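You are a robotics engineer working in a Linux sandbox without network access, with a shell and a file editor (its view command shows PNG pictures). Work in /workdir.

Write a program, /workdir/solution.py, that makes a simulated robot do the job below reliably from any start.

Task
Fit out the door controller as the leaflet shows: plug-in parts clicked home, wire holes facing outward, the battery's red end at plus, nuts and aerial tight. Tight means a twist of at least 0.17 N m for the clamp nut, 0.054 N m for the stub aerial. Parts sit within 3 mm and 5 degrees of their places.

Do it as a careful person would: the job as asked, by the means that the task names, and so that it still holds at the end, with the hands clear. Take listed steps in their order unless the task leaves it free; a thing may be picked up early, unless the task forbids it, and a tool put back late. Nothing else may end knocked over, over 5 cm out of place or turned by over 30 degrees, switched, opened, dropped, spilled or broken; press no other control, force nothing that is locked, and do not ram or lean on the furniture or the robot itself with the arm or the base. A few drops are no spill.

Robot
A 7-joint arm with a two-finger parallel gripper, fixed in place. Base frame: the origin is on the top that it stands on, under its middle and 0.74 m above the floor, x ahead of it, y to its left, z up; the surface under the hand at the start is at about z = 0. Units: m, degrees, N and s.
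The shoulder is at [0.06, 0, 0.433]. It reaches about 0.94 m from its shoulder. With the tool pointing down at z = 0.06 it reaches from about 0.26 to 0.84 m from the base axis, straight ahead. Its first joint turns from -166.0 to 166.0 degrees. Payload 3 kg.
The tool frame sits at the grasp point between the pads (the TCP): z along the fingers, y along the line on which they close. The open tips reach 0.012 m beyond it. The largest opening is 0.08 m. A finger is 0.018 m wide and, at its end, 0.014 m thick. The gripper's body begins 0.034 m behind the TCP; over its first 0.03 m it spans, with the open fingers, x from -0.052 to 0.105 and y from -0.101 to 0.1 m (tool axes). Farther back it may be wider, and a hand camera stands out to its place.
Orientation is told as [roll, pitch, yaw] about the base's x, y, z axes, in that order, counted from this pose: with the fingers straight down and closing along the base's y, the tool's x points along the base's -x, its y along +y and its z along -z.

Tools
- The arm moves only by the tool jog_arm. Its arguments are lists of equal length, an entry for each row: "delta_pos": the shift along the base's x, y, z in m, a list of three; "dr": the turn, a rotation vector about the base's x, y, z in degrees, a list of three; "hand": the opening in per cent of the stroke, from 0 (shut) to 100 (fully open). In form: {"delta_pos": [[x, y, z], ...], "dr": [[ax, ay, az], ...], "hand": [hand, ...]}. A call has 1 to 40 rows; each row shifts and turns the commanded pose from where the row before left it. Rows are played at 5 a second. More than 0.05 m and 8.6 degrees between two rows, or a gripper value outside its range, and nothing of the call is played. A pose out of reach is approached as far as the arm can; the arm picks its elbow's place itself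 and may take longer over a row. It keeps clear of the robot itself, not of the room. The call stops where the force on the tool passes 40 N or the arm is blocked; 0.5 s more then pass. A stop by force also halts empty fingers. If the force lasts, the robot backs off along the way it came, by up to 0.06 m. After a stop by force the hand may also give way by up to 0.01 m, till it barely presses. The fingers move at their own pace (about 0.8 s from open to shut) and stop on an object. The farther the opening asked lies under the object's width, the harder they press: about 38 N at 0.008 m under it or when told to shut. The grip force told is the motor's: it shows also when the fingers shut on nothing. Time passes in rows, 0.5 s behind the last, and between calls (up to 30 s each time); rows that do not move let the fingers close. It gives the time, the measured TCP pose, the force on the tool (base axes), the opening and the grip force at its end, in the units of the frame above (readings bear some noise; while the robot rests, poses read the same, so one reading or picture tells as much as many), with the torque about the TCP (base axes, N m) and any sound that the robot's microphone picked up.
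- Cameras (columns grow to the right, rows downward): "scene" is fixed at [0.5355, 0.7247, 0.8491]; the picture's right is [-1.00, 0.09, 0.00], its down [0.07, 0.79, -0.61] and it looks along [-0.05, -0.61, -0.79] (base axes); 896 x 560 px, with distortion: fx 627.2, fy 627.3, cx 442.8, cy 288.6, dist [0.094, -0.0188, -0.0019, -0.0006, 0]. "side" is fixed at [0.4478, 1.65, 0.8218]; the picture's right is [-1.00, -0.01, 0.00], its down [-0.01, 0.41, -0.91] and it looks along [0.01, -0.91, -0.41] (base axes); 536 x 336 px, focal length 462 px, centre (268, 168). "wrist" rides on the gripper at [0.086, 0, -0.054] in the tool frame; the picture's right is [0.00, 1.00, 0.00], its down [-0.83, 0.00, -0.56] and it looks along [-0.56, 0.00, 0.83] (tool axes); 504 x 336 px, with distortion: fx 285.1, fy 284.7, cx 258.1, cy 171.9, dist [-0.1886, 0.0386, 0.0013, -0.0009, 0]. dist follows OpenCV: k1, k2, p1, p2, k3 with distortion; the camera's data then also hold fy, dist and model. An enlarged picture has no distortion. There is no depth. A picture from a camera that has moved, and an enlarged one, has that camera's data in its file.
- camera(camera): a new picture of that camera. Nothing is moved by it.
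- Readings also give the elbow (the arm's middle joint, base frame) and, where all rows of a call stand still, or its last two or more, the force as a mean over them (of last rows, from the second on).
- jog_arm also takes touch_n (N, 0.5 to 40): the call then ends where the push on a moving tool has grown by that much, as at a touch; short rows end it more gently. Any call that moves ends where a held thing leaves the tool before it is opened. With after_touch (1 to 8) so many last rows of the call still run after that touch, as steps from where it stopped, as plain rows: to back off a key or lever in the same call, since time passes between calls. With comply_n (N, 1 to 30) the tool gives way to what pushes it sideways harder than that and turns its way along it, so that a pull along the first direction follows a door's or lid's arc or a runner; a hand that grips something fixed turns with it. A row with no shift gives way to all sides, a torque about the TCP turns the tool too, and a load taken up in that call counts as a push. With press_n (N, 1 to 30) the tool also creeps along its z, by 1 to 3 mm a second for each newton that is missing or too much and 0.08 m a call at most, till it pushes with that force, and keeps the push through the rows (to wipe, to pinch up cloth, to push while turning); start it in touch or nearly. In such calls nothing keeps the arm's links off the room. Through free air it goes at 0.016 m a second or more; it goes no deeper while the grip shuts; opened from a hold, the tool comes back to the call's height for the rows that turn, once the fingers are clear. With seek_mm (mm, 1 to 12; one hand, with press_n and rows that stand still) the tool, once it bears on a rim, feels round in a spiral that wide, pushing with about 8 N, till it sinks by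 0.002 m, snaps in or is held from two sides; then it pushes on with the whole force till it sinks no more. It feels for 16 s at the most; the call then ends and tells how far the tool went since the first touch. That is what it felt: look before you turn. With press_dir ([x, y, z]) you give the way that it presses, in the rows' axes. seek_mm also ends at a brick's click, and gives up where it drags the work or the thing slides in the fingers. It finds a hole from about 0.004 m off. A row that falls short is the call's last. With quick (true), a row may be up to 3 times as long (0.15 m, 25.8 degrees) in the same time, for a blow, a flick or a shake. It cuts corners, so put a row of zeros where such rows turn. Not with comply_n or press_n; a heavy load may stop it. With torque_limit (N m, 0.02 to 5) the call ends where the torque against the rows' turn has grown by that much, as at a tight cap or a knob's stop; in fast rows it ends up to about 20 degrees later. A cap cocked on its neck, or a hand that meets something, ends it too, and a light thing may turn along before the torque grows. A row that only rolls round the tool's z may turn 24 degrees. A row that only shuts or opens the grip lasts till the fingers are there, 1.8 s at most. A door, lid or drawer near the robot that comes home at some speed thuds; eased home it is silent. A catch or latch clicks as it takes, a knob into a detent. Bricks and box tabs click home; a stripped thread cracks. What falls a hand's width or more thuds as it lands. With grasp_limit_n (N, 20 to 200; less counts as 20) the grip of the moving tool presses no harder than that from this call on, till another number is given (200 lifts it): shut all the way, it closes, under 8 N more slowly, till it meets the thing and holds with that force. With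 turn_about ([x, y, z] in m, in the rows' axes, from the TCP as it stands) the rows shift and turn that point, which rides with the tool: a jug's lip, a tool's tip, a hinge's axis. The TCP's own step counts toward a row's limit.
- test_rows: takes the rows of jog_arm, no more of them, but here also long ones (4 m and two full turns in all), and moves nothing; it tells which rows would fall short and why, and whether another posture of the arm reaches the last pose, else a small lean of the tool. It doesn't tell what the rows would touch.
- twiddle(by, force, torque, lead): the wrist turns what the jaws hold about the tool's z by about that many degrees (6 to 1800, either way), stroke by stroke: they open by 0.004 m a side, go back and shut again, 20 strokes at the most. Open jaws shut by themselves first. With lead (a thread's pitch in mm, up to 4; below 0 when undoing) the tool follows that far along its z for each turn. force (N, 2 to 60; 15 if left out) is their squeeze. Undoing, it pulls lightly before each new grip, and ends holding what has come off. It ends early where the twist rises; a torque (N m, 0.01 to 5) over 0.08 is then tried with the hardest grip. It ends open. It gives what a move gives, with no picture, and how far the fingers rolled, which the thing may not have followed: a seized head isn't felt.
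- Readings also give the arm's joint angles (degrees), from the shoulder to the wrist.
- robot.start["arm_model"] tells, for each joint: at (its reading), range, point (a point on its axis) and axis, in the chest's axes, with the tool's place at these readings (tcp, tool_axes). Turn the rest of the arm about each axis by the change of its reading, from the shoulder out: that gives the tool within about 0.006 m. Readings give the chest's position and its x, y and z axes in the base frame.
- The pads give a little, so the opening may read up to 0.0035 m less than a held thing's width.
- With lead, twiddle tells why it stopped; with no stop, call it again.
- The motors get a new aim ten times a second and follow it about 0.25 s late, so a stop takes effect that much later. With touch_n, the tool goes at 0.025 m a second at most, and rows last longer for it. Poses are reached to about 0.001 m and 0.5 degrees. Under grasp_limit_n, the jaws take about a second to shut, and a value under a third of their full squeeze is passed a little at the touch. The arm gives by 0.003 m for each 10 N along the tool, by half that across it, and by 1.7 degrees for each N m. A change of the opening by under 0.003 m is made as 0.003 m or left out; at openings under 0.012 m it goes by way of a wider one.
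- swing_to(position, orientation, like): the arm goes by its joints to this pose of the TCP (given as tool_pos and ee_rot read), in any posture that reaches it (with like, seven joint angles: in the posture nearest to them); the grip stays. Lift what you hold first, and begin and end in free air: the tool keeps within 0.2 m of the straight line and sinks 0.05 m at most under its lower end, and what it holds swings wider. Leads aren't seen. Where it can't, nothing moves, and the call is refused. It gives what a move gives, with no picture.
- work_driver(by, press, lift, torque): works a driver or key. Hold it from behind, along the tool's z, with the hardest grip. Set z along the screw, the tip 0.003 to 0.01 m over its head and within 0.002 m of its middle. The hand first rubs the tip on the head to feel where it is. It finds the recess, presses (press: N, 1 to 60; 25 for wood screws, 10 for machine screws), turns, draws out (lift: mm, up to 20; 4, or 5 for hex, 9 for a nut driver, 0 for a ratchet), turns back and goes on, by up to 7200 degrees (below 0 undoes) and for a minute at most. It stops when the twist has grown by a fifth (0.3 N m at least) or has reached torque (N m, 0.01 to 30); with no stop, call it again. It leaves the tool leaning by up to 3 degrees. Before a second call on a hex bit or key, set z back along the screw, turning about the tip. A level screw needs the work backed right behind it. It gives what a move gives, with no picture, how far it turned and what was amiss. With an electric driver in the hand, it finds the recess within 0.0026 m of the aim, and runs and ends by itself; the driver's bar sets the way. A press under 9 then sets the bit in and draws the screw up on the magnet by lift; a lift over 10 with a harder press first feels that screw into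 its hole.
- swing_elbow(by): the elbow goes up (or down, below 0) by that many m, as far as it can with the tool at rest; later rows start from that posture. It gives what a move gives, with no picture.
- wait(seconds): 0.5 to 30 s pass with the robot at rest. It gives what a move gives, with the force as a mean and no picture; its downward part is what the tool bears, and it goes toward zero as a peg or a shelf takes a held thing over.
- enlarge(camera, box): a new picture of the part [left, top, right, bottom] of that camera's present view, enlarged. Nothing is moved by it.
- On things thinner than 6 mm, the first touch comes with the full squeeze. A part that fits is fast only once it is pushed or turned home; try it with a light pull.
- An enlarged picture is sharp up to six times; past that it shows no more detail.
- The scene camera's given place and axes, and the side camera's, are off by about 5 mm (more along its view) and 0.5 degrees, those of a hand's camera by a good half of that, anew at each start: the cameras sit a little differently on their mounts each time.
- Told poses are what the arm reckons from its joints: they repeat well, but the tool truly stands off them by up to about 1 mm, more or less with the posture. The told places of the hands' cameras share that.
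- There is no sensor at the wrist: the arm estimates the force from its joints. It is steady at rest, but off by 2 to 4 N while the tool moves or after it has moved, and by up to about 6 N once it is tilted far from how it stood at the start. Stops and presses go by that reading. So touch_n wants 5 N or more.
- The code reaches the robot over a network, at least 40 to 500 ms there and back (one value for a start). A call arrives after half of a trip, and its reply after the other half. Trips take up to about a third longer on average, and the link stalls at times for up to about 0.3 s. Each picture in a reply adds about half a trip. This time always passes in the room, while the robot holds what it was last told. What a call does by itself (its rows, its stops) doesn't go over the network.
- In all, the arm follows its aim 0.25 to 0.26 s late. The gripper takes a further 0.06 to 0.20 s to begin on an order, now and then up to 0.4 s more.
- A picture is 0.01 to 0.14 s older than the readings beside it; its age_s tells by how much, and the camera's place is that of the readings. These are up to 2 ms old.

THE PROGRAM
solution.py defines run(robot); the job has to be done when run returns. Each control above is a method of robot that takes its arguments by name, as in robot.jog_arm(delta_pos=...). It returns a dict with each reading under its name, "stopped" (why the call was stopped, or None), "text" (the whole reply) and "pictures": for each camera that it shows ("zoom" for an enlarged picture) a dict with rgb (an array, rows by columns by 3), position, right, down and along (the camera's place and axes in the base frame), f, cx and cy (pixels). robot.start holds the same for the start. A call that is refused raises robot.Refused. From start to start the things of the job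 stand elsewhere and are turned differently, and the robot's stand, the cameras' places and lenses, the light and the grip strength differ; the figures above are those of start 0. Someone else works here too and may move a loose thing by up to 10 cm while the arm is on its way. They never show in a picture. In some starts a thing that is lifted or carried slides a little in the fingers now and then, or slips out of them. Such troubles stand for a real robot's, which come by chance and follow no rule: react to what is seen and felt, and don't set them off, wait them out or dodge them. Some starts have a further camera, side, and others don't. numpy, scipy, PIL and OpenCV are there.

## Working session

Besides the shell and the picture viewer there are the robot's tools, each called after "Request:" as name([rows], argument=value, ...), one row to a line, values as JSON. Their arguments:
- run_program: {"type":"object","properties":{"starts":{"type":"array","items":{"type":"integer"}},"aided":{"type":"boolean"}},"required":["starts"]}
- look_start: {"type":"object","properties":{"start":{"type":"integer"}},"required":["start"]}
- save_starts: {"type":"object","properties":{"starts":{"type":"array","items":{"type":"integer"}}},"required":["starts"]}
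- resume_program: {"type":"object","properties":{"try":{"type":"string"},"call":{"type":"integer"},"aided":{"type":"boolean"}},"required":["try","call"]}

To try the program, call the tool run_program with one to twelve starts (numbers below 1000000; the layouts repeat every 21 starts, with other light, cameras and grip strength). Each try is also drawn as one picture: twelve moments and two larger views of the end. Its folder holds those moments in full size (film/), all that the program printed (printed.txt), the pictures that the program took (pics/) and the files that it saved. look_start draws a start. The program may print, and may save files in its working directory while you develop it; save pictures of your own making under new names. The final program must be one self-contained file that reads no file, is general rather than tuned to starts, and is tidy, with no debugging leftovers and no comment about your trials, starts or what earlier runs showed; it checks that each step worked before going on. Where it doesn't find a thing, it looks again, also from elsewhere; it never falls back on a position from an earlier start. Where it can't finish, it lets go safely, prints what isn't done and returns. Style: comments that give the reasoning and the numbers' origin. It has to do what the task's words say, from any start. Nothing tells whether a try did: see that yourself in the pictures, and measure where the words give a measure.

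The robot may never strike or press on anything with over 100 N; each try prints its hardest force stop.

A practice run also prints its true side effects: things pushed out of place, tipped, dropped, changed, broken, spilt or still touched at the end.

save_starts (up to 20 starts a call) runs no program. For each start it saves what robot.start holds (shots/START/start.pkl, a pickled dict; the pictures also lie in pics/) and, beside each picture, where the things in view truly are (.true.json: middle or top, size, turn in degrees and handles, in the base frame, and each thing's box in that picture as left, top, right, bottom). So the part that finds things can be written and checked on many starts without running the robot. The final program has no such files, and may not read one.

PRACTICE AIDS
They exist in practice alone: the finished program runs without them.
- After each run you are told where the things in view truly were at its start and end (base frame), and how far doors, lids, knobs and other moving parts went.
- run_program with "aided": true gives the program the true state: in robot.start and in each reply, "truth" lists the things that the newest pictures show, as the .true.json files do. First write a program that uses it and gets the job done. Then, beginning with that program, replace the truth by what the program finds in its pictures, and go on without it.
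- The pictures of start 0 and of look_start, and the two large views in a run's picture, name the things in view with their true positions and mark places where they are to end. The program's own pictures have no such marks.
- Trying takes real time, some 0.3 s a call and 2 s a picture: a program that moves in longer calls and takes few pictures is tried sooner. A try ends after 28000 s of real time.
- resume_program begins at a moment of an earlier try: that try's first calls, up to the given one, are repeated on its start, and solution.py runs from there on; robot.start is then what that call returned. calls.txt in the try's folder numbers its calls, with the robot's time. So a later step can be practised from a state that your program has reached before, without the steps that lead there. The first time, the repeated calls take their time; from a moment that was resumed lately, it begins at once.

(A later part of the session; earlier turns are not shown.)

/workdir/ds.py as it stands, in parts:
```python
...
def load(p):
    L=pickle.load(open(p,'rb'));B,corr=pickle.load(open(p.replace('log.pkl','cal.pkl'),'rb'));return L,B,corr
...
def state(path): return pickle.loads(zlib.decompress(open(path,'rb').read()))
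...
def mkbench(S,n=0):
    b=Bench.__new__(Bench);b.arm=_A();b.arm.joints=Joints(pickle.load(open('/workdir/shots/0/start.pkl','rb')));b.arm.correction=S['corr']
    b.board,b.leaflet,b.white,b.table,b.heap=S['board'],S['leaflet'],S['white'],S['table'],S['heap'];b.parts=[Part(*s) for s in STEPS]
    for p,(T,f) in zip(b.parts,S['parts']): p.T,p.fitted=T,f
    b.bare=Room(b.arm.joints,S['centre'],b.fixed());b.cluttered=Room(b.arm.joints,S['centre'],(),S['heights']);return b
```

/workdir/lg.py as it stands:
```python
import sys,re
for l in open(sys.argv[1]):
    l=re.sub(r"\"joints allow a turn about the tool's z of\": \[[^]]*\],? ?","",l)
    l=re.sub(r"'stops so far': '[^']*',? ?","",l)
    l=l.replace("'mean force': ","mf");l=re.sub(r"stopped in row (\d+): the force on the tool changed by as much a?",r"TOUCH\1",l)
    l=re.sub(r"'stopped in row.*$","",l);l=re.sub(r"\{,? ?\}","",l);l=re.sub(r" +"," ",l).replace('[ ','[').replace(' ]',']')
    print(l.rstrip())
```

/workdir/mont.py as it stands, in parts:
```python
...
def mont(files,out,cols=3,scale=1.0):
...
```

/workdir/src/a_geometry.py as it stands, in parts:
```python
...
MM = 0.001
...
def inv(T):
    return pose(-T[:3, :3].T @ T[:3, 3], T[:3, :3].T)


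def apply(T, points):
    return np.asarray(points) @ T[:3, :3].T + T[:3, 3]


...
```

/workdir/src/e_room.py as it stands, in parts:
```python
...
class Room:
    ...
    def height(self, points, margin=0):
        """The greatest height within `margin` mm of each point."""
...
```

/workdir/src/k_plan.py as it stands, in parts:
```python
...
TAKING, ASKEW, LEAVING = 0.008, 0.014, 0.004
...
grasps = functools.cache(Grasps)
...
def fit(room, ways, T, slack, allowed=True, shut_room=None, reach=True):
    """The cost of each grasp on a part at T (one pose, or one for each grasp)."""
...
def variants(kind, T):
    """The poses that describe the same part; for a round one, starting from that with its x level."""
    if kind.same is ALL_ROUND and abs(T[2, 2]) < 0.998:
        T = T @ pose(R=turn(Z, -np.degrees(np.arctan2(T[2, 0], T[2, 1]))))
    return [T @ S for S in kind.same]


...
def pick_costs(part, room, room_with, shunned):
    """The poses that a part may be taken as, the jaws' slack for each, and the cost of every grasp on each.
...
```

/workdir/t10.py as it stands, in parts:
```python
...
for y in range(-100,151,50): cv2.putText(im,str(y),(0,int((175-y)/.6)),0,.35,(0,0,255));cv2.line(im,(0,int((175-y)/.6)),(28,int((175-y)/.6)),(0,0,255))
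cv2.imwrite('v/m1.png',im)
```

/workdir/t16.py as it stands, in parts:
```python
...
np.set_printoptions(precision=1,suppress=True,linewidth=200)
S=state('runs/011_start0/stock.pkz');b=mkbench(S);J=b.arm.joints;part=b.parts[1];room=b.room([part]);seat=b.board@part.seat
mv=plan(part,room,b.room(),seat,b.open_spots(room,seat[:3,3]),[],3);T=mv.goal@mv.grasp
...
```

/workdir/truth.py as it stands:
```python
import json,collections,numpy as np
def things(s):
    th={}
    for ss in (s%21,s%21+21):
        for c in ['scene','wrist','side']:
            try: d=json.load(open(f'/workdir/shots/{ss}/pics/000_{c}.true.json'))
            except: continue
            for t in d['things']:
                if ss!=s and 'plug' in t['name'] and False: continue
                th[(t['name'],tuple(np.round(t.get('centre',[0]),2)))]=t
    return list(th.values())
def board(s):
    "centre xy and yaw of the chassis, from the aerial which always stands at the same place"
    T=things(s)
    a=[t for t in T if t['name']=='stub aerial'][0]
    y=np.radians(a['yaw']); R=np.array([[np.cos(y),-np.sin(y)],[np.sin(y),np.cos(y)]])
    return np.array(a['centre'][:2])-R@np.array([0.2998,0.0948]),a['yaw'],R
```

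```bash
cd /workdir && cat fake.py
```

```text
"offline kinematic stand-in for the robot, with a flat-shaded renderer"
from dv import *
from truth import board as tboard, things as tthings
def render(f,c,T,items,size=(504,332),ss=1):
    W,H=size;v=View(np.zeros((H,W,3),np.uint8),f,c,T);uv=np.stack(np.meshgrid(np.arange(W),np.arange(H)),-1);ray=v.rays(uv).astype(np.float32)
    depth=np.where(ray[...,2]<-1e-3,-v.eye[2]/np.minimum(ray[...,2],-1e-3),50).astype(np.float32);img=np.empty((H,W,3),np.float32);img[:]=COLOURS['mat']
    L=unit(np.array([.3,.2,1.]))
    for sh,U in items:
        for p in sh.pieces:
            P=apply(U,p.corners);z=(P-v.eye)@T[:3,2]
            if z.max()<0.01: continue
            q=v.project(P);a=np.clip(np.floor(q.min(0)),0,size).astype(int);b=np.clip(np.ceil(q.max(0))+1,0,size).astype(int)
            if z.min()<0.01: a,b=(0,0),size
            if b[0]<=a[0] or b[1]<=a[1]: continue
            pl=p.planes@inv(U);r=ray[a[1]:b[1],a[0]:b[0]]@pl[:,:3].T.astype(np.float32)+1e-12;t=-(pl[:,:3]@v.eye+pl[:,3]).astype(np.float32)/r
            ti=np.where(r<0,t,-9);k=ti.argmax(-1);ti=ti.max(-1);to=np.where(r>0,t,99).min(-1);d=depth[a[1]:b[1],a[0]:b[0]];m=(ti<to)&(ti>0)&(ti<d)
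            d[m]=ti[m];img[a[1]:b[1],a[0]:b[0]][m]=(0.6+0.42*(pl[:,:3]@L).clip(-.3,1))[k[m],None]*np.array(COLOURS[p.paint])
    return (cv2.GaussianBlur(img,(0,0),.6)*200+np.random.randn(H,W,3)*1.0).clip(0,255).astype(np.uint8)
class Refused(Exception): pass
class Fake:
    Refused=Refused
    def __init__(s,n,parts=(),leaf=None):
        s.start=pickle.load(open(f'shots/{n}/start.pkl','rb'));s.J=Joints(s.start);s.q=np.array(s.start['joint angles']);s.T=s.J.chain(s.q)[0]
        c,yaw,_=tboard(n);s.B=pose([*c,0],turn(Z,yaw));s.parts=[[k,T.copy()] for k,T in parts];s.open=.08;s.t=0;s.held=None;s.calls=0;s.pics=0;s.hits=[]
        s.fixed=[(BOARD,s.B),(CHASSIS,s.B),(PEDESTAL,pose()),(LEAFLET,s.B@pose([0,.19,0]) if leaf is None else leaf)]
        a=Arm(s);s.mount=a.mount;s.K=a.lens;s.dist=a.distortion
        s.start['truth']=tthings(n)
    def reply(s,dt=0,**k):
        s.t+=dt+.2;s.calls+=1
        if s.held is not None: s.held[0][1]=s.T@s.held[1]
        return dict(dict(stopped=None,text='',time_s=round(s.t,1),tool_pos=s.T[:3,3].tolist(),ee_rot=Rotation.from_matrix(s.T[:3,:3]@DOWN).as_euler('xyz',degrees=True).tolist(),ft_force=[0,0,0],ft_torque=[0,0,0],opening=s.open,finger_force=0,pictures={},**{'joint angles':s.q.tolist()}),**k)
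    def ik(s,T,like):
        q=s.J.postures(T[None],1.0)[0];q=q[np.isfinite(q[:,0])]
        return q[((q-like)**2).sum(1).argmin()] if len(q) else None
    def swing_to(s,position,orientation,like):
        T=pose(position,Rotation.from_euler('xyz',orientation,degrees=True).as_matrix()@DOWN);q=s.ik(T,like)
        if q is None: raise Refused('no ik')
        dt=.9+np.abs(q-s.q).max()/41;s.q,s.T=q,T;return s.reply(dt)
    def wait(s,seconds): return s.reply(seconds,**{'mean force':[0,0,0]})
    def test_rows(s,**k): return s.reply()
    def jog_arm(s,delta_pos,dr,hand,**k):
        assert 1<=len(hand)<=40 and np.linalg.norm(delta_pos,axis=1).max()<=.05 and np.linalg.norm(dr,axis=1).max()<=8.6
        for d,w,h in zip(delta_pos,dr,hand):
            T=nudged(s.T,np.r_[d,np.radians(w)]);q=s.ik(T,s.q)
            if q is None: s.hits.append('short');break
            s.q,s.T=q,T;s.grip(h*.0008)
        return s.reply(.5+.2*len(hand))
    def grip(s,o):
        if s.held is not None:
            if o<=s.open: return
            k,T=s.held[0];T=s.T@s.held[1];b=apply(inv(s.B),T[:3,3])
            if abs(b[0])>140 or abs(b[1])>80:
                up=max([u*g for u in(X,Y,Z) for g in(1,-1)],key=lambda u:u@T[2,:3]);w=np.cross(T[:3,:3]@up,Z);lo=apply(T,k.shape.corners)[:,2].min();m=apply(T,k.shape.middle)
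                T[:3,:3]=Rotation.from_rotvec(w).as_matrix()@T[:3,:3];T[:3,3]=m-T[:3,:3]@k.shape.middle;T=grounded(k.shape,T,.008 if lo>.004 else 0)
            s.held[0][1]=T;s.held=None
        if o<s.open:
            for p in s.parts:
                q=apply(inv(s.T)@p[1],p[0].shape.skin[0]);q=q[(np.abs(q[:,0])<.009)&(np.abs(q[:,2]-.003)<.009)&(np.abs(q[:,1])<s.open/2+.001)]
                if len(q)>3 and np.ptp(q[:,1])>o:
                    s.open=np.ptp(q[:,1]);s.held=(p,shifted(inv(s.T)@p[1],-Y*(q[:,1].max()+q[:,1].min())/2));return
        s.open=o
    def twiddle(s,**k):
        s.grip(s.open+.008);return s.reply(20,text='twist')
    def enlarge(s,camera,box):
        assert 0<=box[0]<box[2]<=504 and 0<=box[1]<box[3]<=336,box
        p=cv2.undistortPoints(np.array([[box[0],box[1]],[box[2],box[3]],[box[0],box[3]],[box[2],box[1]]],float)[:,None],s.K,s.dist)[:,0]
        lo,hi=p.min(0),p.max(0);f=min(504/(hi-lo)[0],332/(hi-lo)[1]);c=np.array([252,166])-f*(lo+hi)/2;C=s.T@s.mount;s.pics+=1
        items=s.fixed+[(k.shape,T) for k,T in s.parts]+[(FINGER,s.T@u@pose(Y*s.open/2)) for u in TWO_WAYS]
        return s.reply(pictures={'zoom':dict(rgb=render(f,c-.5,C,items),f=f,cx=c[0],cy=c[1],position=C[:3,3],right=C[:3,0],down=C[:3,1],along=C[:3,2])})
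```

```bash
cd /workdir && cat > t20.py <<'E'
from ds import *
import sys
np.set_printoptions(precision=2,suppress=True,linewidth=200)
cases=[('012_start4',0),('012_start13',1),('011_start12',1),('012_start7',None),('012_start11',None),('012_start14',None),('012_start10',11),('011_start0',0),('012_start11',1),('012_start14',3)]
ims=[]
for d,k in cases:
    S=state(f'runs/{d}/stock.pkz');b=mkbench(S)
    if k is None: k=max((6,7),key=lambda i:apply(inv(b.board),b.parts[i].middle)[1])
    p=b.parts[k]
    for o in b.parts[:k]: o.T=b.board@o.seat
    room=b.room([p]);rw=b.room();kind=p.kind;ways=grasps(kind)
    out=[]
    for T in variants(kind,p.T):
        out.append((np.isfinite(fit(rw,ways,T,TAKING,shut_room=room,reach=False)).sum(),np.isfinite(fit(rw,ways,T,TAKING,shut_room=room)).sum()))
    st,c=pick_costs(p,room,rw,[])
    L=inv(b.leaflet)
    print(d,kind.name,'up',p.T[2,:3],'leaflet frame',apply(L,p.middle)*1e3,'base',p.middle*1e3,out,np.isfinite(c).sum(1))
    g=apply(b.board,np.stack([*np.meshgrid(np.arange(-150,150)*MM,np.arange(150,-150,-1)*MM),np.zeros((300,300))],-1)+apply(inv(b.board),p.middle)*[1,1,0])
    h=rw.height(g);im=cv2.applyColorMap((255*np.sqrt(h/.27).clip(0,1)).astype(np.uint8),cv2.COLORMAP_TURBO);cv2.putText(im,d[4:]+kind.name,(2,14),0,.45,(255,255,255));ims.append(im)
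mont(ims,'v/m1.png',5)
E
OMP_NUM_THREADS=1 python3 t20.py
```

```text
012_start4 red fuse up [ 0.  1. -0.] leaflet frame [-277.52   31.98    3.16] base [778.01  74.56   3.05] [(np.int64(0), np.int64(0)), (np.int64(0), np.int64(0))] [0 0]
012_start13 purple fuse up [-0.  1. -0.] leaflet frame [-240.98  -36.24    3.53] base [ 515.76 -124.74    3.05] [(np.int64(0), np.int64(0)), (np.int64(0), np.int64(0))] [0 0]
011_start12 purple fuse up [-0.    0.9  -0.43] leaflet frame [-196.19  -45.25    6.18] base [698.85 143.53   6.81] [(np.int64(0), np.int64(0)), (np.int64(0), np.int64(0))] [0 0 0 0 0 0]
012_start7 relay up [0. 1. 0.] leaflet frame [-32.68 -50.86  18.45] base [ 391.13 -220.4    18.5 ] [(np.int64(0), np.int64(0)), (np.int64(0), np.int64(0))] [0 0]
012_start11 relay up [-0.31  0.95  0.01] leaflet frame [-386.26  -30.55   13.98] base [620.03 -29.96  13.93] [(np.int64(0), np.int64(0)), (np.int64(0), np.int64(0))] [0 0 0 0 0 0]
012_start14 relay up [-0.  1. -0.] leaflet frame [-262.9    -1.93    9.29] base [797.36 113.61   9.65] [(np.int64(55), np.int64(0)), (np.int64(55), np.int64(0))] [0 0]
012_start10 battery clamp up [ 0. -0.  1.] leaflet frame [ 93.65 -64.53  12.28] base [ 400.28 -130.25   12.61] [(np.int64(0), np.int64(0)), (np.int64(0), np.int64(0)), (np.int64(0), np.int64(0)), (np.int64(0), np.int64(0))] [0 0 0 0]
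011_start0 red fuse up [0.43 0.9  0.12] leaflet frame [-238.75 -319.95    7.28] base [550.26 324.36   6.38] [(np.int64(0), np.int64(0)), (np.int64(0), np.int64(0))] [0 0 0 0 0 0]
012_start11 purple fuse up [0.46 0.84 0.27] leaflet frame [-422.38 -127.89    7.85] base [580.6   66.05   7.19] [(np.int64(0), np.int64(0)), (np.int64(0), np.int64(0))] [0 0 0 0 0 0]
012_start14 blue plug up [-0.4   0.92 -0.  ] leaflet frame [-428.21 -174.23   11.8 ] base [795.22 352.38  11.32] [(np.int64(142), np.int64(0))] [0 0 0]
```

View /workdir/v/m1.png

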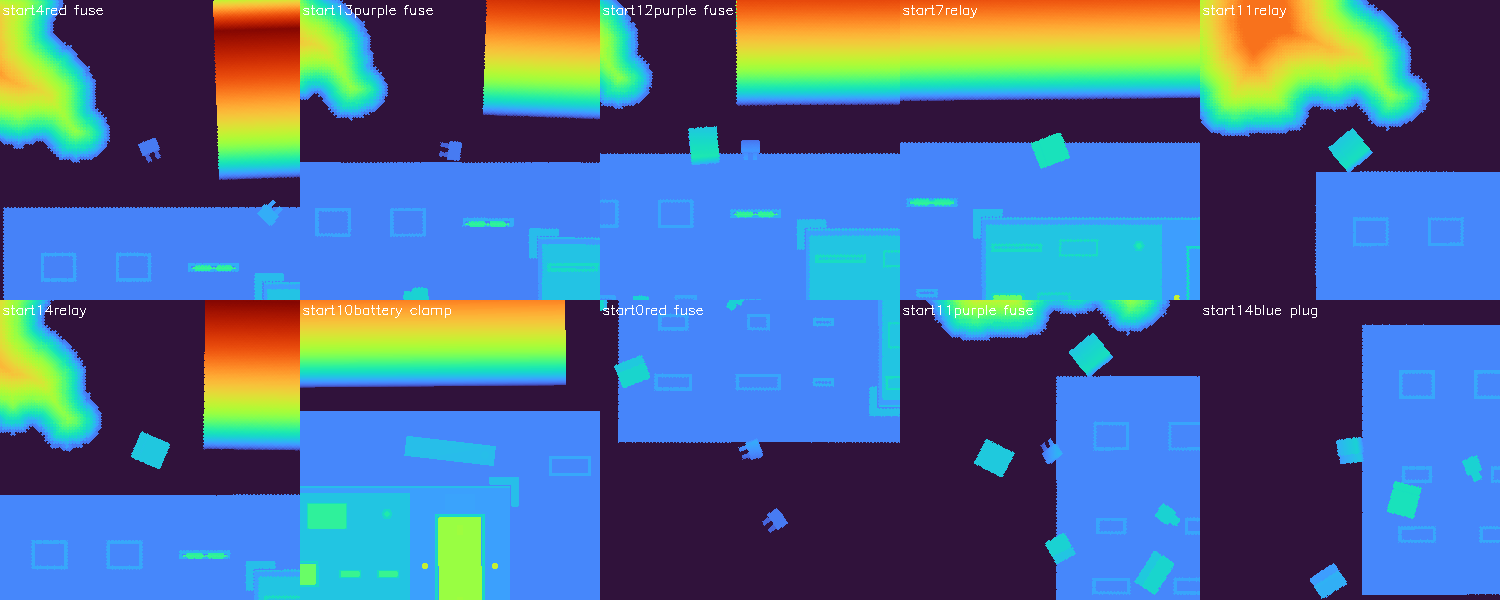

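```bash
cd /workdir && ls shots/4 shots/4/pics; python3 - <<'E'
import cv2,numpy as np,glob,json
ims=[]
for n in (4,7,11,14):
    im=cv2.imread(glob.glob(f'shots/{n}/pics/*scene.png')[0]);ims.append(im)
cv2.imwrite('v/m1.png',np.vstack([np.hstack(ims[:2]),np.hstack(ims[2:])]))
for n in (4,7):
    j=json.load(open(glob.glob(f'shots/{n}/pics/*scene*.true.json')[0]))
    for t in (j if isinstance(j,list) else j.get('things',j)):
        s=json.dumps(t)
        if any(w in s for w in('leaflet','cloth','rag','towel')): print(s[:400])
E
```

```text
shots/4:
pics
start.pkl

shots/4/pics:
000_scene.json
000_scene.png
000_scene.true.json
000_side.json
000_side.png
000_side.true.json
000_wrist.json
000_wrist.png
000_wrist.true.json
{"name": "controller leaflet", "centre": [0.634, -0.17, 0.133], "size": [0.42, 0.193, 0.265], "yaw": -133.0, "tilt": 0, "foot_top_z": [0.0, 0.265], "box": [116, 45, 408, 335]}
{"name": "controller leaflet", "centre": [0.471, -0.345, 0.133], "size": [0.42, 0.193, 0.265], "yaw": -134.0, "tilt": 0, "foot_top_z": [0.0, 0.265], "box": [163, 65, 413, 333]}
```

View /workdir/v/m1.png

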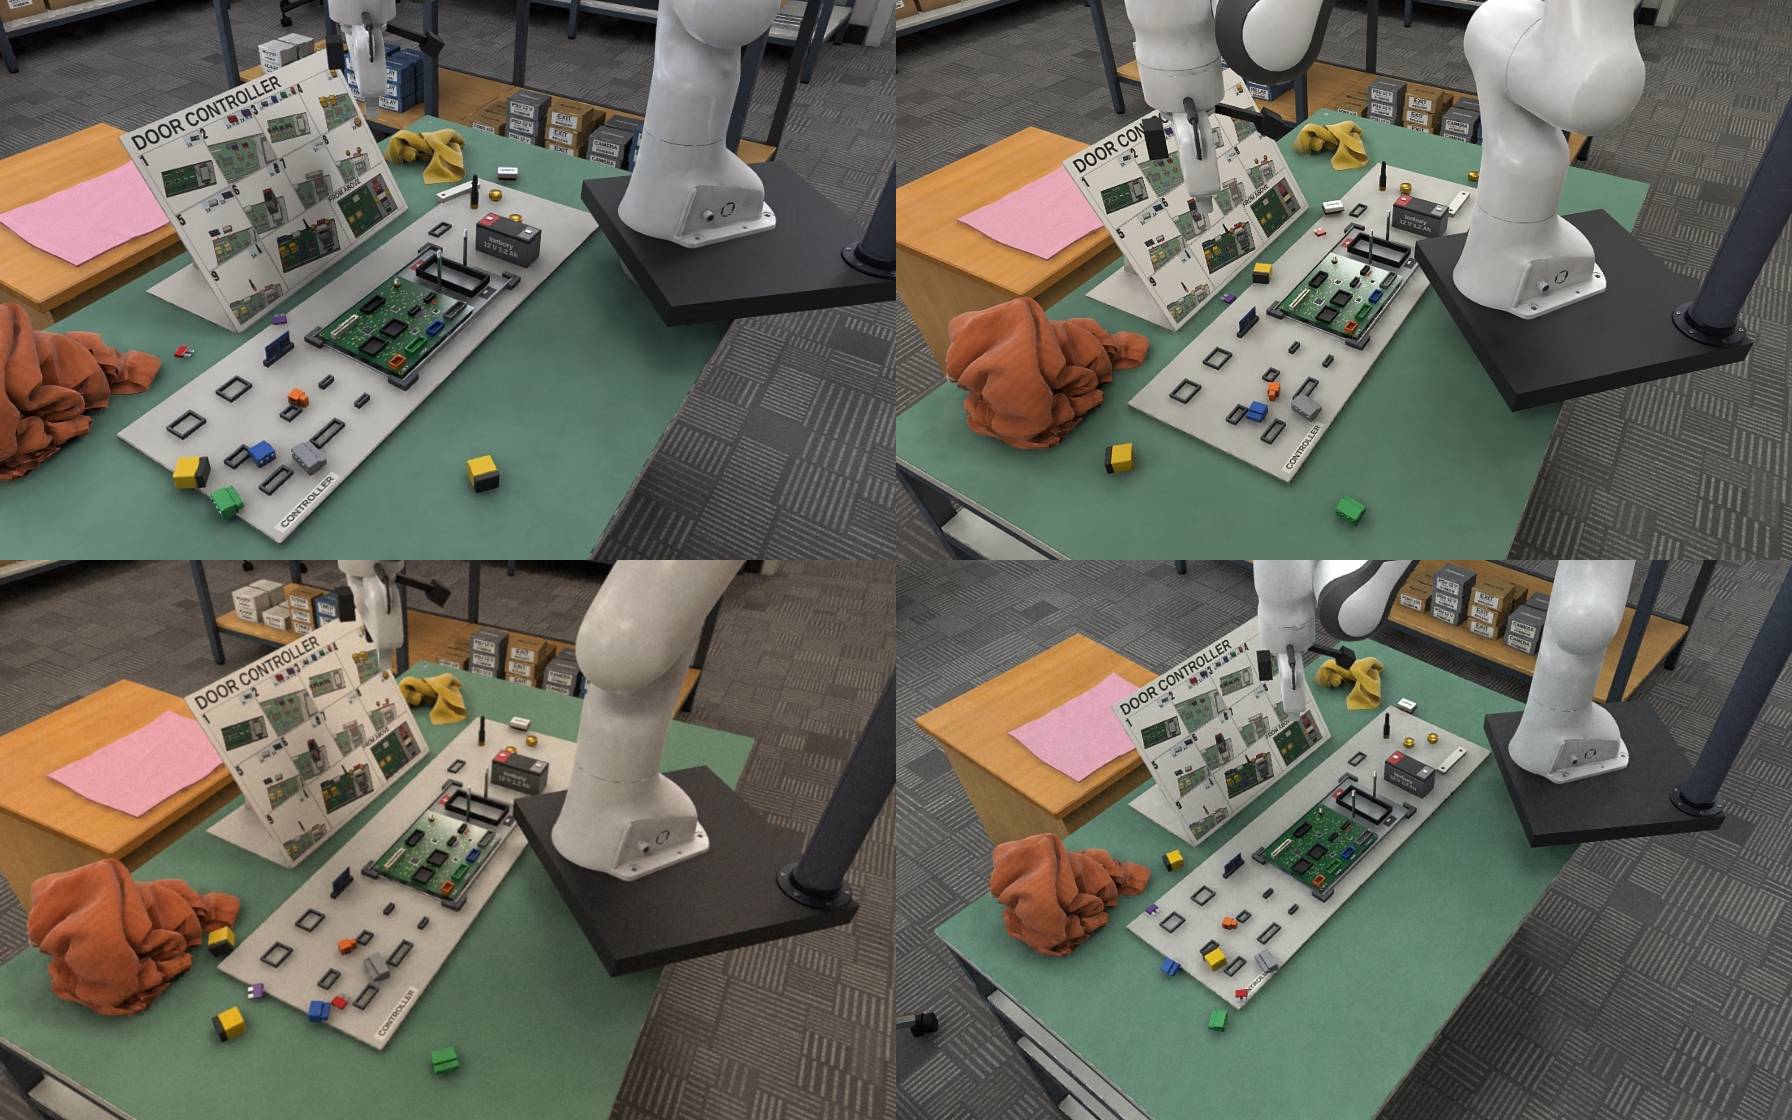

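```bash
cd /workdir && python3 lg.py runs/011_start12/out.txt | grep -E "touch_n': (8|30|12|6)|FITTED|FAILED|PLAN|twi" | cut -c1-170 | head -90
```

```text
282 532 PLAN red fuse up [0. 1. -0.] width 19.0 8 at [0. 13.7 11.4] lean -25 -25 stage [364. 294.] up [0. 1. 0.] 2.6
303 574 PLAN red fuse up [-0. 1. -0.] width 19.0 8 at [0. 13.1 20.3] lean 45 -45 SEAT 0.9
380 677 PLAN red fuse up [-0. 1. -0.] width 19.0 8 at [0. 12.9 18.7] lean 50 -40 SEAT 1.0
400 711 jog {'touch_n': 8} [-0.2 0.1 -11.4] z 45.8 F [2.0, -2.2, 2.6] o 18.0 TOUCH4 {
401 714 jog {'touch_n': 30} [-0.1 0.8 -16.] z 37.6 F [-8.4, 2.3, 25.6] o 18.4
403 718 FITTED red fuse cpu 159 real 1340
403 718 PLAN none purple fuse 1.5
403 718 PLAN none purple fuse 0.6
403 718 FAILED purple fuse cpu 162 real 1343
1374 2185 FAILED grey plug cpu 502 real 4014
1374 2185 PLAN blue plug up [-0. 1. 0.] width 22.5 8 at [0. 9.5 14.9] lean 30 30 stage [358. 272.] up [0. 1. 0.] 4.4
1396 2228 PLAN blue plug up [-0. 1. -0.] width 22.5 8 at [0. 15.4 23.4] lean 55 -35 SEAT 0.6
1422 2278 PLAN blue plug up [-1. 0. 0.] width 16.0 8 at [-14.4 0. 23.6] lean 60 -30 SEAT 0.5
1443 2313 PLAN blue plug up [-1. -0. -0.01] width 16.0 8 at [-11.1 0. 19.] lean 60 -30 SEAT 0.5
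1460 2345 jog {'touch_n': 8} [-0.3 -0.1 -10.3] z 41.8 F [0.4, -1.8, 4.5] o 15.3 TOUCH6 {
1461 2347 jog {'touch_n': 30} [-0.9 -0.4 -10.8] z 39.2 F [-1.5, -2.2, 27.3] o 15.3 {'heard': 'snap'}
1463 2351 FITTED blue plug cpu 528 real 4343
1463 2351 PLAN green plug up [-0.02 0.99 -0.1] width 30.0 8 at [0. 7.6 18.4] lean 1 -5 stage [372. 303.] up [0. 1. 0.] 3.9
1485 2391 PLAN green plug up [-0. 1. -0.] width 30.0 8 at [0. 11.7 27.] lean -30 60 SEAT 0.4
1503 2427 jog {'touch_n': 8} [-0.1 0.1 -11.3] z 47.8 F [0.1, -0.7, 3.1] o 28.9 TOUCH6 {
1504 2429 jog {'touch_n': 30} [-0.7 0. -10.5] z 46.2 F [-5.6, -3.7, 31.2] o 28.9 {'heard': 'snap'}
1506 2432 FITTED green plug cpu 538 real 4506
1506 2432 PLAN orange plug up [1. 0. -0.] width 16.0 8 at [9. 0. 29.3] lean -30 60 stage [409. 333.] up [0. 0. 1.] 4.1
1528 2474 PLAN orange plug up [0. 0. 1.] width 16.0 8 at [0. 0. 19.4] lean 0 0 SEAT 0.7
1546 2506 jog {'touch_n': 8} [0.1 -0.1 -11.1] z 42.0 F [-0.8, -0.8, 1.1] o 15.3 TOUCH6 {
1547 2508 jog {'touch_n': 30} [-0.1 0.1 -9.2] z 40.9 F [-7.1, -5.1, 22.4] o 15.3 {'heard': 'snap'}
1549 2511 FITTED orange plug cpu 547 real 4699
1549 2511 PLAN relay up [-0. 1. -0.] width 28.0 8 at [0. 11.1 29.] lean 45 -45 SEAT 3.2
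1575 2558 PLAN relay up [0. 1. -0.] width 28.0 8 at [0. 8.1 32.4] lean 45 -45 SEAT 1.1
1593 2596 jog {'touch_n': 8} [0.2 0.3 -9.8] z 58.2 F [0.2, 2.2, 2.3] o 27.2 TOUCH4 {
1594 2598 jog {'touch_n': 30} [0.5 0.1 -13.4] z 52.1 F [-9.4, 1.1, 24.0] o 27.2 {'heard': 'snap'}
1596 2602 FITTED relay cpu 562 real 4923
1596 2602 PLAN relay up [0.04 0.92 -0.38] width 28.0 8 at [0. 8.9 19.2] lean 8 -15 stage [369. 314.] up [0. 1. 0.] 1.3
1618 2640 PLAN relay up [0. 1. -0.] width 28.0 8 at [0. 11.6 28.4] lean -30 60 stage [369. 298.] up [0. 0. 1.] 1.2
1640 2683 PLAN relay up [0. 0. 1.] width 21.0 8 at [0. 0. 23.] lean 0 0 SEAT 1.2
1659 2712 PLAN relay up [0. 0. 1.] width 21.0 8 at [0. 0. 23.] lean 0 0 SEAT 1.1
1676 2744 jog {'touch_n': 8} [-0.2 0.3 -9.8] z 49.8 F [-0.8, -2.1, 2.5] o 21.1 TOUCH4 {
1677 2746 jog {'touch_n': 30} [0.7 0.2 -14.] z 43.2 F [-9.2, -4.0, 23.7] o 21.1 {'heard': 'snap'}
1679 2750 FITTED relay cpu 577 real 5279
1679 2750 PLAN radio module up [-0. 0. 1.] width 40.0 8 at [0. 0. 22.5] lean 0 0 SEAT 3.0
1697 2780 jog {'touch_n': 8} [-0.1 0.5 -10.9] z 48.5 F [-0.8, -1.5, 2.6] o 37.1 TOUCH5 {
1698 2782 jog {'touch_n': 30} [0.3 0.3 -14.3] z 42.0 F [-0.3, -1.8, 2.4] o 37.1 stopped in row 8: the force on the tool passed its limit at {'heard': 'snap',
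1700 2785 FITTED radio module cpu 582 real 5381
1700 2785 PLAN speech card up [0. -0. 1.] width 5.5 8 at [0. 0. 23.5] lean 0 0 SEAT 0.9
1716 2813 jog {'touch_n': 8} [0.5 0.3 -10.3] z 45.3 F [1.4, -1.0, -1.7] o 4.8 TOUCH6 {
1717 2815 jog {'touch_n': 30} [-1.5 -0.6 -11.4] z 42.8 F [3.1, 0.1, 17.5] o 4.8 {'heard': 'snap', }
1719 2818 FITTED speech card cpu 584 real 5495
1719 2818 PLAN battery up [-0. -0. 1.] width 43.0 8 at [0. -18. 41.] lean 0 0 SEAT 0.8
1738 2853 jog {'touch_n': 12} [0.1 0.2 -17.5] z 53.0 F [0.8, 0.0, 1.3] o 42.8
1740 2858 FITTED battery cpu 586 real 5592
1927 3155 PLAN none battery clamp 1.3
1927 3155 PLAN none battery clamp 0.6
1927 3155 FAILED battery clamp cpu 637 real 6096
1927 3155 PLAN clamp nut up [-0. -0. 1.] width 23.2 8 at [0. 0. 16.2] lean 0 0 SEAT 9.3
1943 3195 jog {'touch_n': 6} [-0.4 0.3 -11.8] z 96.4 F [0.8, -0.3, 0.5] o 22.4 TOUCH5 {
1944 3259 twi {'by': 1800, 'force': 20, 'torque': 0.25, 'lead': 1.0} [0.] z 92.6 F [-0.2, -0.9, -0.1] o 35.7 {mf[-0.28, -0.58, 0.2], 'fingers rolled': 1190.0, 'strokes': 
1945 3320 twi {'by': 1800, 'force': 20, 'torque': 0.25, 'lead': 1.0} [0.] z 90.0 F [0.8, -1.2, 1.2] o 35.4 {mf[0.79, -1.26, 1.41], 'fingers rolled': 900.0, 'strokes': 6}
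1946 3345 twi {'by': 1800, 'force': 20, 'torque': 0.25, 'lead': 1.0} [0.] z 89.6 F [-0.7, -0.9, 0.9] o 35.7 the twist at the wrist rose to the torque asked for {mf[-0.58,
1948 3348 FITTED clamp nut cpu 648 real 6737
1948 3348 PLAN clamp nut up [-0. 0. 1.] width 23.2 8 at [0. 0. 14.8] lean 0 0 SEAT 4.5
1970 3384 PLAN clamp nut up [-0.03 -0.01 1.] width 23.2 8 at [0. 0. 16.2] lean -2 0 SEAT 3.2
1988 3419 jog {'touch_n': 6} [-0.2 -0.4 -12.9] z 94.9 F [0.6, -1.1, 2.8] o 21.8 TOUCH5 {
1989 3483 twi {'by': 1800, 'force': 20, 'torque': 0.25, 'lead': 1.0} [0.] z 93.6 F [0.5, -0.3, -0.4] o 35.0 {mf[0.49, -0.35, -0.46], 'fingers rolled': 1150.0, 'strokes': 
1990 3543 twi {'by': 1800, 'force': 20, 'torque': 0.25, 'lead': 1.0} [0.] z 93.9 F [-1.3, -0.9, 1.3] o 35.0 {mf[-1.14, -0.84, 0.79], 'fingers rolled': 900.0, 'strokes': 6
1991 3569 twi {'by': 1800, 'force': 20, 'torque': 0.25, 'lead': 1.0} [0.] z 95.0 F [-1.2, -0.9, 0.1] o 35.0 the twist at the wrist rose to the torque asked for {mf[-1.31,
1993 3572 FITTED clamp nut cpu 661 real 7328
1993 3572 PLAN stub aerial up [0. 0. 1.] width 9.2 8 at [0. 0. 52.5] lean 0 0 SEAT 7.4
2011 3609 jog {'touch_n': 6} [-0.8 0.7 -9.4] z 80.2 F [-0.2, -1.4, 1.0] o 10.5 TOUCH5 {
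2012 3683 twi {'by': 1800, 'force': 20, 'torque': 0.08, 'lead': 1.0} [0.] z 80.1 F [-0.5, -2.2, 1.1] o 18.7 the twist at the wrist rose to the torque asked for {mf[-0.44,
2014 3685 FITTED stub aerial cpu 670 real 7717
```

```bash
cd /workdir && grep -E "^(1943|1944|1945|1946|1988|1989|1990|1991|2011|2012|1698) " runs/011_start12/texts.txt | sed -E 's/joint angles[^|]*\|//; s/elbow[^|]*\|//; s/chest position[^|]*\|//; s/chest axes[^|]*\|//; s/joints allow[^|]*\|//' | cut -c1-760; grep -E " twiddle " runs/011_start0/texts.txt | cut -c1-200 | head; ls runs/011_start12 | grep -v '^d[0-9]'; cat runs/011_start12/printed.txt | tail -30 | cut -c1-300
```

```text
1698 jog_arm {'touch_n': 30} [  0.25   0.32 -14.29] 0.0 time_s: 2782.3 | tool_pos: [0.5162, 0.1117, 0.042] | ee_rot: [0.0, 0.0, 134.9] | ft_force: [-0.3, -1.8, 2.4] | ft_torque: [-0.12, 0.13, 0.01] | opening: 0.0371 | finger_force: 34.9 |      heard: snap | stops so far: 1, the hardest at 50 N | stopped in row 8: the force on the tool passed its limit at 50 N (the readings are from after the stop); the commanded pose is now the measured one
1943 jog_arm {'touch_n': 6} [ -0.41   0.27 -11.81] 0.0 time_s: 3195.4 | tool_pos: [0.4104, 0.0775, 0.0964] | ee_rot: [-0.5, 0.0, 149.7] | ft_force: [0.8, -0.3, 0.5] | ft_torque: [-0.03, 0.04, 0.09] | opening: 0.0224 | finger_force: 34.9 |      stops so far: 1, the hardest at 50 N | stopped in row 5: the force on the tool changed by as much as was asked; the commanded pose now lies on the row's line, as far along as the tool got
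1944 twiddle {'by': 1800, 'force': 20, 'torque': 0.25, 'lead': 1.0} [0.]  time_s: 3259.1 | tool_pos: [0.4099, 0.0778, 0.0926] | ee_rot: [0.4, 0.0, -140.5] | ft_force: [-0.2, -0.9, -0.1] | mean force: [-0.28, -0.58, 0.2] | ft_torque: [0.08, -0.21, 0.0] | opening: 0.0357 | finger_force: 0.1 |     stops so far: 1, the hardest at 50 N | fingers rolled: 1190.0 | strokes: 7
1945 twiddle {'by': 1800, 'force': 20, 'torque': 0.25, 'lead': 1.0} [0.]  time_s: 3319.8 | tool_pos: [0.41, 0.0776, 0.09] | ee_rot: [-0.1, -0.3, -141.2] | ft_force: [0.8, -1.2, 1.2] | mean force: [0.79, -1.26, 1.41] | ft_torque: [0.12, 0.02, -0.05] | opening: 0.0354 | finger_force: 0.1 |     stops so far: 1, the hardest at 50 N | fingers rolled: 900.0 | strokes: 6
1946 twiddle {'by': 1800, 'force': 20, 'torque': 0.25, 'lead': 1.0} [0.]  time_s: 3345.1 | tool_pos: [0.4103, 0.0781, 0.0896] | ee_rot: [-0.5, -0.5, -95.9] | ft_force: [-0.7, -0.9, 0.9] | mean force: [-0.58, -0.81, 0.82] | ft_torque: [0.05, -0.03, -0.04] | opening: 0.0357 | finger_force: 0.1 |     stops so far: 1, the hardest at 50 N | fingers rolled: 141.0 | strokes: 3 | stopped: the twist at the wrist rose to the torque asked for
1988 jog_arm {'touch_n': 6} [ -0.19  -0.36 -12.89] 0.0 time_s: 3418.6 | tool_pos: [0.3609, 0.028, 0.0949] | ee_rot: [-0.9, -2.3, 0.1] | ft_force: [0.6, -1.1, 2.8] | ft_torque: [-0.09, -0.11, -0.07] | opening: 0.0218 | finger_force: 35.0 |      stops so far: 1, the hardest at 50 N | stopped in row 5: the force on the tool changed by as much as was asked; the commanded pose now lies on the row's line, as far along as the tool got
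1989 twiddle {'by': 1800, 'force': 20, 'torque': 0.25, 'lead': 1.0} [0.]  time_s: 3482.8 | tool_pos: [0.3603, 0.0282, 0.0936] | ee_rot: [-1.3, 1.6, 108.8] | ft_force: [0.5, -0.3, -0.4] | mean force: [0.49, -0.35, -0.46] | ft_torque: [0.06, -0.02, 0.09] | opening: 0.035 | finger_force: 0.1 |     stops so far: 1, the hardest at 50 N | fingers rolled: 1150.0 | strokes: 7
1990 twiddle {'by': 1800, 'force': 20, 'torque': 0.25, 'lead': 1.0} [0.]  time_s: 3543.3 | tool_pos: [0.36, 0.0288, 0.0939] | ee_rot: [-0.3, 1.7, 107.9] | ft_force: [-1.3, -0.9, 1.3] | mean force: [-1.14, -0.84, 0.79] | ft_torque: [0.24, -0.34, -0.09] | opening: 0.035 | finger_force: 0.1 |     stops so far: 1, the hardest at 50 N | fingers rolled: 900.0 | strokes: 6
1991 twiddle {'by': 1800, 'force': 20, 'torque': 0.25, 'lead': 1.0} [0.]  time_s: 3569.2 | tool_pos: [0.3598, 0.0286, 0.095] | ee_rot: [1.5, 0.8, -174.7] | ft_force: [-1.2, -0.9, 0.1] | mean force: [-1.31, -0.74, 0.22] | ft_torque: [0.16, -0.14, -0.02] | opening: 0.035 | finger_force: 0.1 |     stops so far: 1, the hardest at 50 N | fingers rolled: 109.0 | strokes: 3 | stopped: the twist at the wrist rose to the torque asked for
2011 jog_arm {'touch_n': 6} [-0.77  0.75 -9.41] 0.0 time_s: 3609.1 | tool_pos: [0.4743, 0.0674, 0.0802] | ee_rot: [0.3, -0.9, 134.9] | ft_force: [-0.2, -1.4, 1.0] | ft_torque: [0.15, -0.02, -0.03] | opening: 0.0105 | finger_force: 35.7 |      stops so far: 1, the hardest at 50 N | stopped in row 5: the force on the tool changed by as much as was asked; the commanded pose now lies on the row's line, as far along as the tool got
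2012 twiddle {'by': 1800, 'force': 20, 'torque': 0.08, 'lead': 1.0} [0.]  time_s: 3682.8 | tool_pos: [0.4743, 0.0681, 0.0801] | ee_rot: [0.8, 1.3, 24.8] | ft_force: [-0.5, -2.2, 1.1] | mean force: [-0.44, -2.09, 1.18] | ft_torque: [0.21, -0.19, 0.03] | opening: 0.0187 | finger_force: 0.1 |     stops so far: 1, the hardest at 50 N | fingers rolled: 1061.0 | strokes: 8 | stopped: the twist at the wrist rose to the torque asked for
cal.pkl
calls.txt
film
film.png
out.txt
pics
printed.txt
solution.py
state00.pkz
state01.pkz
state02.pkz
state03.pkz
state04.pkz
state05.pkz
state06.pkz
state07.pkz
state08.pkz
state09.pkz
state10.pkz
state11.pkz
state12.pkz
state13.pkz
state14.pkz
stock.pkz
texts.txt
```

```bash
cd /workdir && python3 lg.py runs/011_start0/out.txt | grep -E "touch_n': (8|30|12|6)|FITTED|FAILED|twi" | cut -c1-150 | head -50; python3 lg.py runs/011_start12/out.txt | grep -E "^(157[5-9]|15[89][0-9]|16[6-9][0-9]) " | grep -vE "PLAN|shares|FITTED" | cut -c1-130
```

```text
239 407 FAILED red fuse cpu 142 real 791
347 565 jog {'touch_n': 8} [0. 0.1 -10.9] z 47.6 F [0.8, 2.0, 1.2] o 17.8 TOUCH3 {
348 568 jog {'touch_n': 30} [-1.3 -0.1 -16.2] z 38.5 F [-1.5, -1.6, 24.6] o 17.8 {'heard': 'snap'}
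350 571 FITTED purple fuse cpu 163 real 1111
400 651 jog {'touch_n': 8} [0.9 -0.9 -10.5] z 45.3 F [-1.2, 0.3, 4.8] o 15.2 TOUCH6 {
401 653 jog {'touch_n': 30} [0.2 0.1 -8.9] z 43.9 F [-3.5, 1.1, 26.4] o 15.2 {'heard': 'snap'}
403 656 FITTED grey plug cpu 182 real 1300
499 808 FAILED blue plug cpu 214 real 1587
517 838 jog {'touch_n': 8} [-0.8 0.1 -11.9] z 51.4 F [0.9, 1.0, 1.4] o 29.0 TOUCH4 {
518 840 jog {'touch_n': 30} [-1.3 0.8 -15.1] z 43.9 F [0.3, -7.4, 23.7] o 29.0 {'heard': 'snap'}
520 843 FITTED green plug cpu 218 real 1670
559 906 jog {'touch_n': 8} [0.1 0.3 -10.7] z 49.4 F [-1.2, -1.4, 3.0] o 15.2 TOUCH6 {
560 907 jog {'touch_n': 30} [-0.6 -0.4 -9.9] z 48.1 F [-5.1, -2.3, 26.5] o 15.2 {'heard': 'snap'}
562 910 FITTED orange plug cpu 228 real 1806
580 939 jog {'touch_n': 8} [0.4 0.1 -9.2] z 51.8 F [0.3, 1.5, 3.3] o 27.4 TOUCH5 {
581 941 jog {'touch_n': 30} [0.2 -0.1 -13.8] z 45.7 F [-7.9, 0.5, 28.1] o 27.4 {'heard': 'snap'}
583 944 FITTED relay cpu 232 real 1888
643 1039 jog {'touch_n': 8} [0.2 -0.3 -9.4] z 54.5 F [0.1, -1.6, 4.9] o 20.5 TOUCH4 {
644 1041 jog {'touch_n': 30} [-0. 0.2 -14.6] z 47.9 F [-7.2, -1.6, 26.5] o 20.5 {'heard': 'snap', }
646 1044 FITTED relay cpu 244 real 2252
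1383 1988 FAILED radio module cpu 475 real 4066
1401 2014 jog {'touch_n': 8} [0.2 0.2 -11.8] z 52.2 F [0.3, -0.9, 0.4] o 4.6 TOUCH3 {
1402 2018 jog {'touch_n': 30} [0.3 0.2 -18.4] z 46.4 F [0.9, -0.8, 2.1] o 4.6 TOUCH10 {
1404 2020 FITTED speech card cpu 477 real 4170
1422 2049 jog {'touch_n': 12} [-0.7 0.8 -17.9] z 52.7 F [3.8, -2.3, 2.1] o 42.9
1424 2053 FITTED battery cpu 480 real 4240
1445 2165 FAILED battery clamp cpu 569 real 4482
1458 2274 FAILED clamp nut cpu 666 real 4732
1471 2378 FAILED clamp nut cpu 757 real 4967
1484 2465 FAILED stub aerial cpu 832 real 5182
1575 2558 interpret d191 relay 4 score 1051 lead 484 [0.74 0.4] [593.1 405.8 18.5] up [0. 1. -0.] 2.5
1576 2564 jog [0. 0. 0.] z 136.9 F [1.1, -1.1, 0.2] o 79.9 {mf[1.09, -1.14, 0.1], }
1579 2570 last_look d192 [-0.1 -0.4 0.2 -0.2 0.2 -0.2]
1580 2572 jog [0.2 -0.5 0.] z 83.9 F [0.0, -2.1, 1.5] o 35.7
1581 2574 jog [-0.6 0.1 -42.3] z 41.8 F [0.7, -1.4, 0.4] o 35.7
1582 2576 jog {'touch_n': 7} [0.7 -0.3 -15.2] z 28.6 F [0.4, -1.1, 2.0] o 35.7 TOUCH4 {
1583 2577 jog [0. 0. 0.] z 28.6 F [1.1, -1.5, 1.5] o 27.2 {mf[0.88, -1.34, 1.51], }
1584 2579 jog [0. 0. 60.9] z 89.0 F [1.2, -1.9, 0.2] o 27.2
1585 2579 look_in_hand d193 [0.1 0.5 0.4 0. 0.2 0.1]
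1588 2591 jog [-0. -0.3 -35.] z 66.7 F [0.2, 0.4, 0.7] o 27.2
1589 2591 look_in_hand d194 [-0.7 -0.1 -0.3 0.3 0.1 -0.3]
1591 2591 line_up d195 [0.5 -0.9 0.4 0.3 -0.1 -0.3]
1592 2594 jog [1.2 -1.1 -5.3] z 61.6 F [0.8, 0.2, 0.1] o 27.2
1593 2596 jog {'touch_n': 8} [0.2 0.3 -9.8] z 58.2 F [0.2, 2.2, 2.3] o 27.2 TOUCH4 {
1594 2598 jog {'touch_n': 30} [0.5 0.1 -13.4] z 52.1 F [-9.4, 1.1, 24.0] o 27.2 {'heard': 'snap'}
1595 2600 jog [0. 0. 0.] z 52.1 F [-0.2, 1.0, 1.2] o 32.3 {mf[-0.45, 1.06, 1.5], }
1596 2602 jog [0. 0. 49.3] z 94.0 F [0.1, 0.0, 0.3] o 32.3
1597 2606 jog [0. 0. 0.] z 93.8 F [0.2, 0.0, 0.4] o 79.9 {mf[0.22, 0.05, 0.4], }
1660 2717 jog [0. 0. 0.] z 126.9 F [0.1, -0.7, 0.7] o 79.6 {mf[0.1, -0.63, 0.83], }
1663 2724 last_look d206 [0.1 -0.4 0.3 0.1 -0. -0.3]
1664 2726 jog [0.4 -0.7 0.] z 80.9 F [0.1, -0.5, 0.4] o 29.2
1665 2728 jog [-0.1 0.1 -42.9] z 37.6 F [0.7, -1.4, 1.2] o 29.2
1666 2730 jog {'touch_n': 7} [0. -0. -14.6] z 23.6 F [0.8, -2.6, 1.1] o 29.2
1667 2731 jog [0. 0. 0.] z 23.7 F [1.5, -2.3, 2.0] o 21.1 {mf[1.29, -2.39, 1.65], }
1668 2733 jog [0. 0. 68.8] z 92.2 F [1.0, -1.0, 0.3] o 21.1
1669 2733 look_in_hand d207 [-0.8 -0. -0.4 -0.2 0.1 -0.]
1671 2739 jog [0. -0.4 -41.4] z 57.5 F [0.6, -1.0, 0.0] o 21.1
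1672 2739 look_in_hand d208 [-1.1 -0.5 -0.2 0. 0.1 -0.1]
1674 2739 line_up d209 [0.4 -0.2 0.4 0.2 -0.1 -0.]
1675 2742 jog [1.5 0.3 -5.1] z 52.6 F [-0.1, -1.5, 0.0] o 21.1
1676 2744 jog {'touch_n': 8} [-0.2 0.3 -9.8] z 49.8 F [-0.8, -2.1, 2.5] o 21.1 TOUCH4 {
1677 2746 jog {'touch_n': 30} [0.7 0.2 -14.] z 43.2 F [-9.2, -4.0, 23.7] o 21.1 {'heard': 'snap'}
1678 2748 jog [0. 0. 0.] z 43.1 F [0.4, -1.8, 0.2] o 25.8 {mf[0.3, -1.66, 0.59], }
1679 2750 jog [0. 0. 38.] z 73.2 F [0.9, -0.2, -0.3] o 25.8
1680 2755 jog [0. 0. 0.] z 73.1 F [0.6, -0.5, 0.3] o 79.6 {mf[0.59, -0.54, 0.39], }
1683 2758 last_look d210 [-0.3 0.2 0.4 -0.1 -0. -0.1]
1684 2760 jog [-0.4 0.2 0.] z 80.6 F [0.5, -0.8, 1.0] o 47.6
1685 2762 jog [-0.3 -0.1 -35.1] z 45.5 F [1.5, -2.4, 2.2] o 47.6
1686 2763 jog {'touch_n': 7} [0.3 -0.1 -15.] z 30.5 F [0.7, -2.0, 0.9] o 47.6
1687 2765 jog [0. 0. 0.] z 30.5 F [0.8, -1.8, 1.2] o 37.1 {mf[0.71, -1.85, 1.2], }
1688 2767 jog [0. 0. 60.6] z 91.3 F [-0.8, -0.8, 0.4] o 37.1
1689 2767 look_in_hand d211 [0.1 -0. -0. 0.1 0. 0.]
1692 2775 jog [-0.1 -0.5 -33.9] z 57.2 F [1.6, -2.0, 0.0] o 37.1
1693 2775 look_in_hand d212 [-1. 0.3 -0.3 0.3 0.2 -0.]
1695 2775 line_up d213 [0.4 -0.3 0.4 0.1 -0.1 0.1]
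1696 2778 jog [1.7 -0.3 -5.2] z 52.1 F [0.7, -0.7, 0.7] o 37.1
1697 2780 jog {'touch_n': 8} [-0.1 0.5 -10.9] z 48.5 F [-0.8, -1.5, 2.6] o 37.1 TOUCH5 {
1698 2782 jog {'touch_n': 30} [0.3 0.3 -14.3] z 42.0 F [-0.3, -1.8, 2.4] o 37.1 stopped in row 8: the force on the tool passed its
1699 2784 jog [0. 0. 0.] z 41.9 F [0.0, -1.3, 1.5] o 42.2 {mf[0.11, -1.33, 1.78], }
```

```bash
cd /workdir && python3 - <<'E'
from ds import *
d='runs/011_start12/'
ims=[cv2.imread(glob.glob(d+f'd{n}_*.jpg')[0])[:,:504] for n in (207,208,211,212,193,194)]
mont(ims,'v/m1.png',2)
np.set_printoptions(precision=2,suppress=True,linewidth=200)
for n in (207,208,211,212,193,194):
    D=pickle.load(open(glob.glob(d+f'd{n}_*.pkl')[0],'rb'));v=D['views'][0]
    for k in 'TR':
        C=inv(v['told'])@D[k];print(n,k,C[:3,3]*1e3,end=' ')
    print(v['f'],v['c'])
E
```

```text
207 T [  0.2   27.68 112.04] 207 R [  0.3   28.13 112.83] 489.1 [270.   13.8]
208 T [ -0.15  29.14 113.21] 208 R [  0.27  28.07 112.75] 492.1 [270.1  12.1]
211 T [  0.17  28.84 111.09] 211 R [  0.2   28.9  111.16] 492.1 [270.1  12.1]
212 T [ -0.28  28.46 110.58] 212 R [  0.21  29.05 111.39] 492.1 [270.1  12.1]
193 T [  0.44  11.42 109.11] 193 R [  0.1   10.94 108.87] 535.2 [270.   28.8]
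194 T [ -0.49  11.16 108.42] 194 R [  0.06  10.95 108.99] 528.8 [272.   32.3]
```

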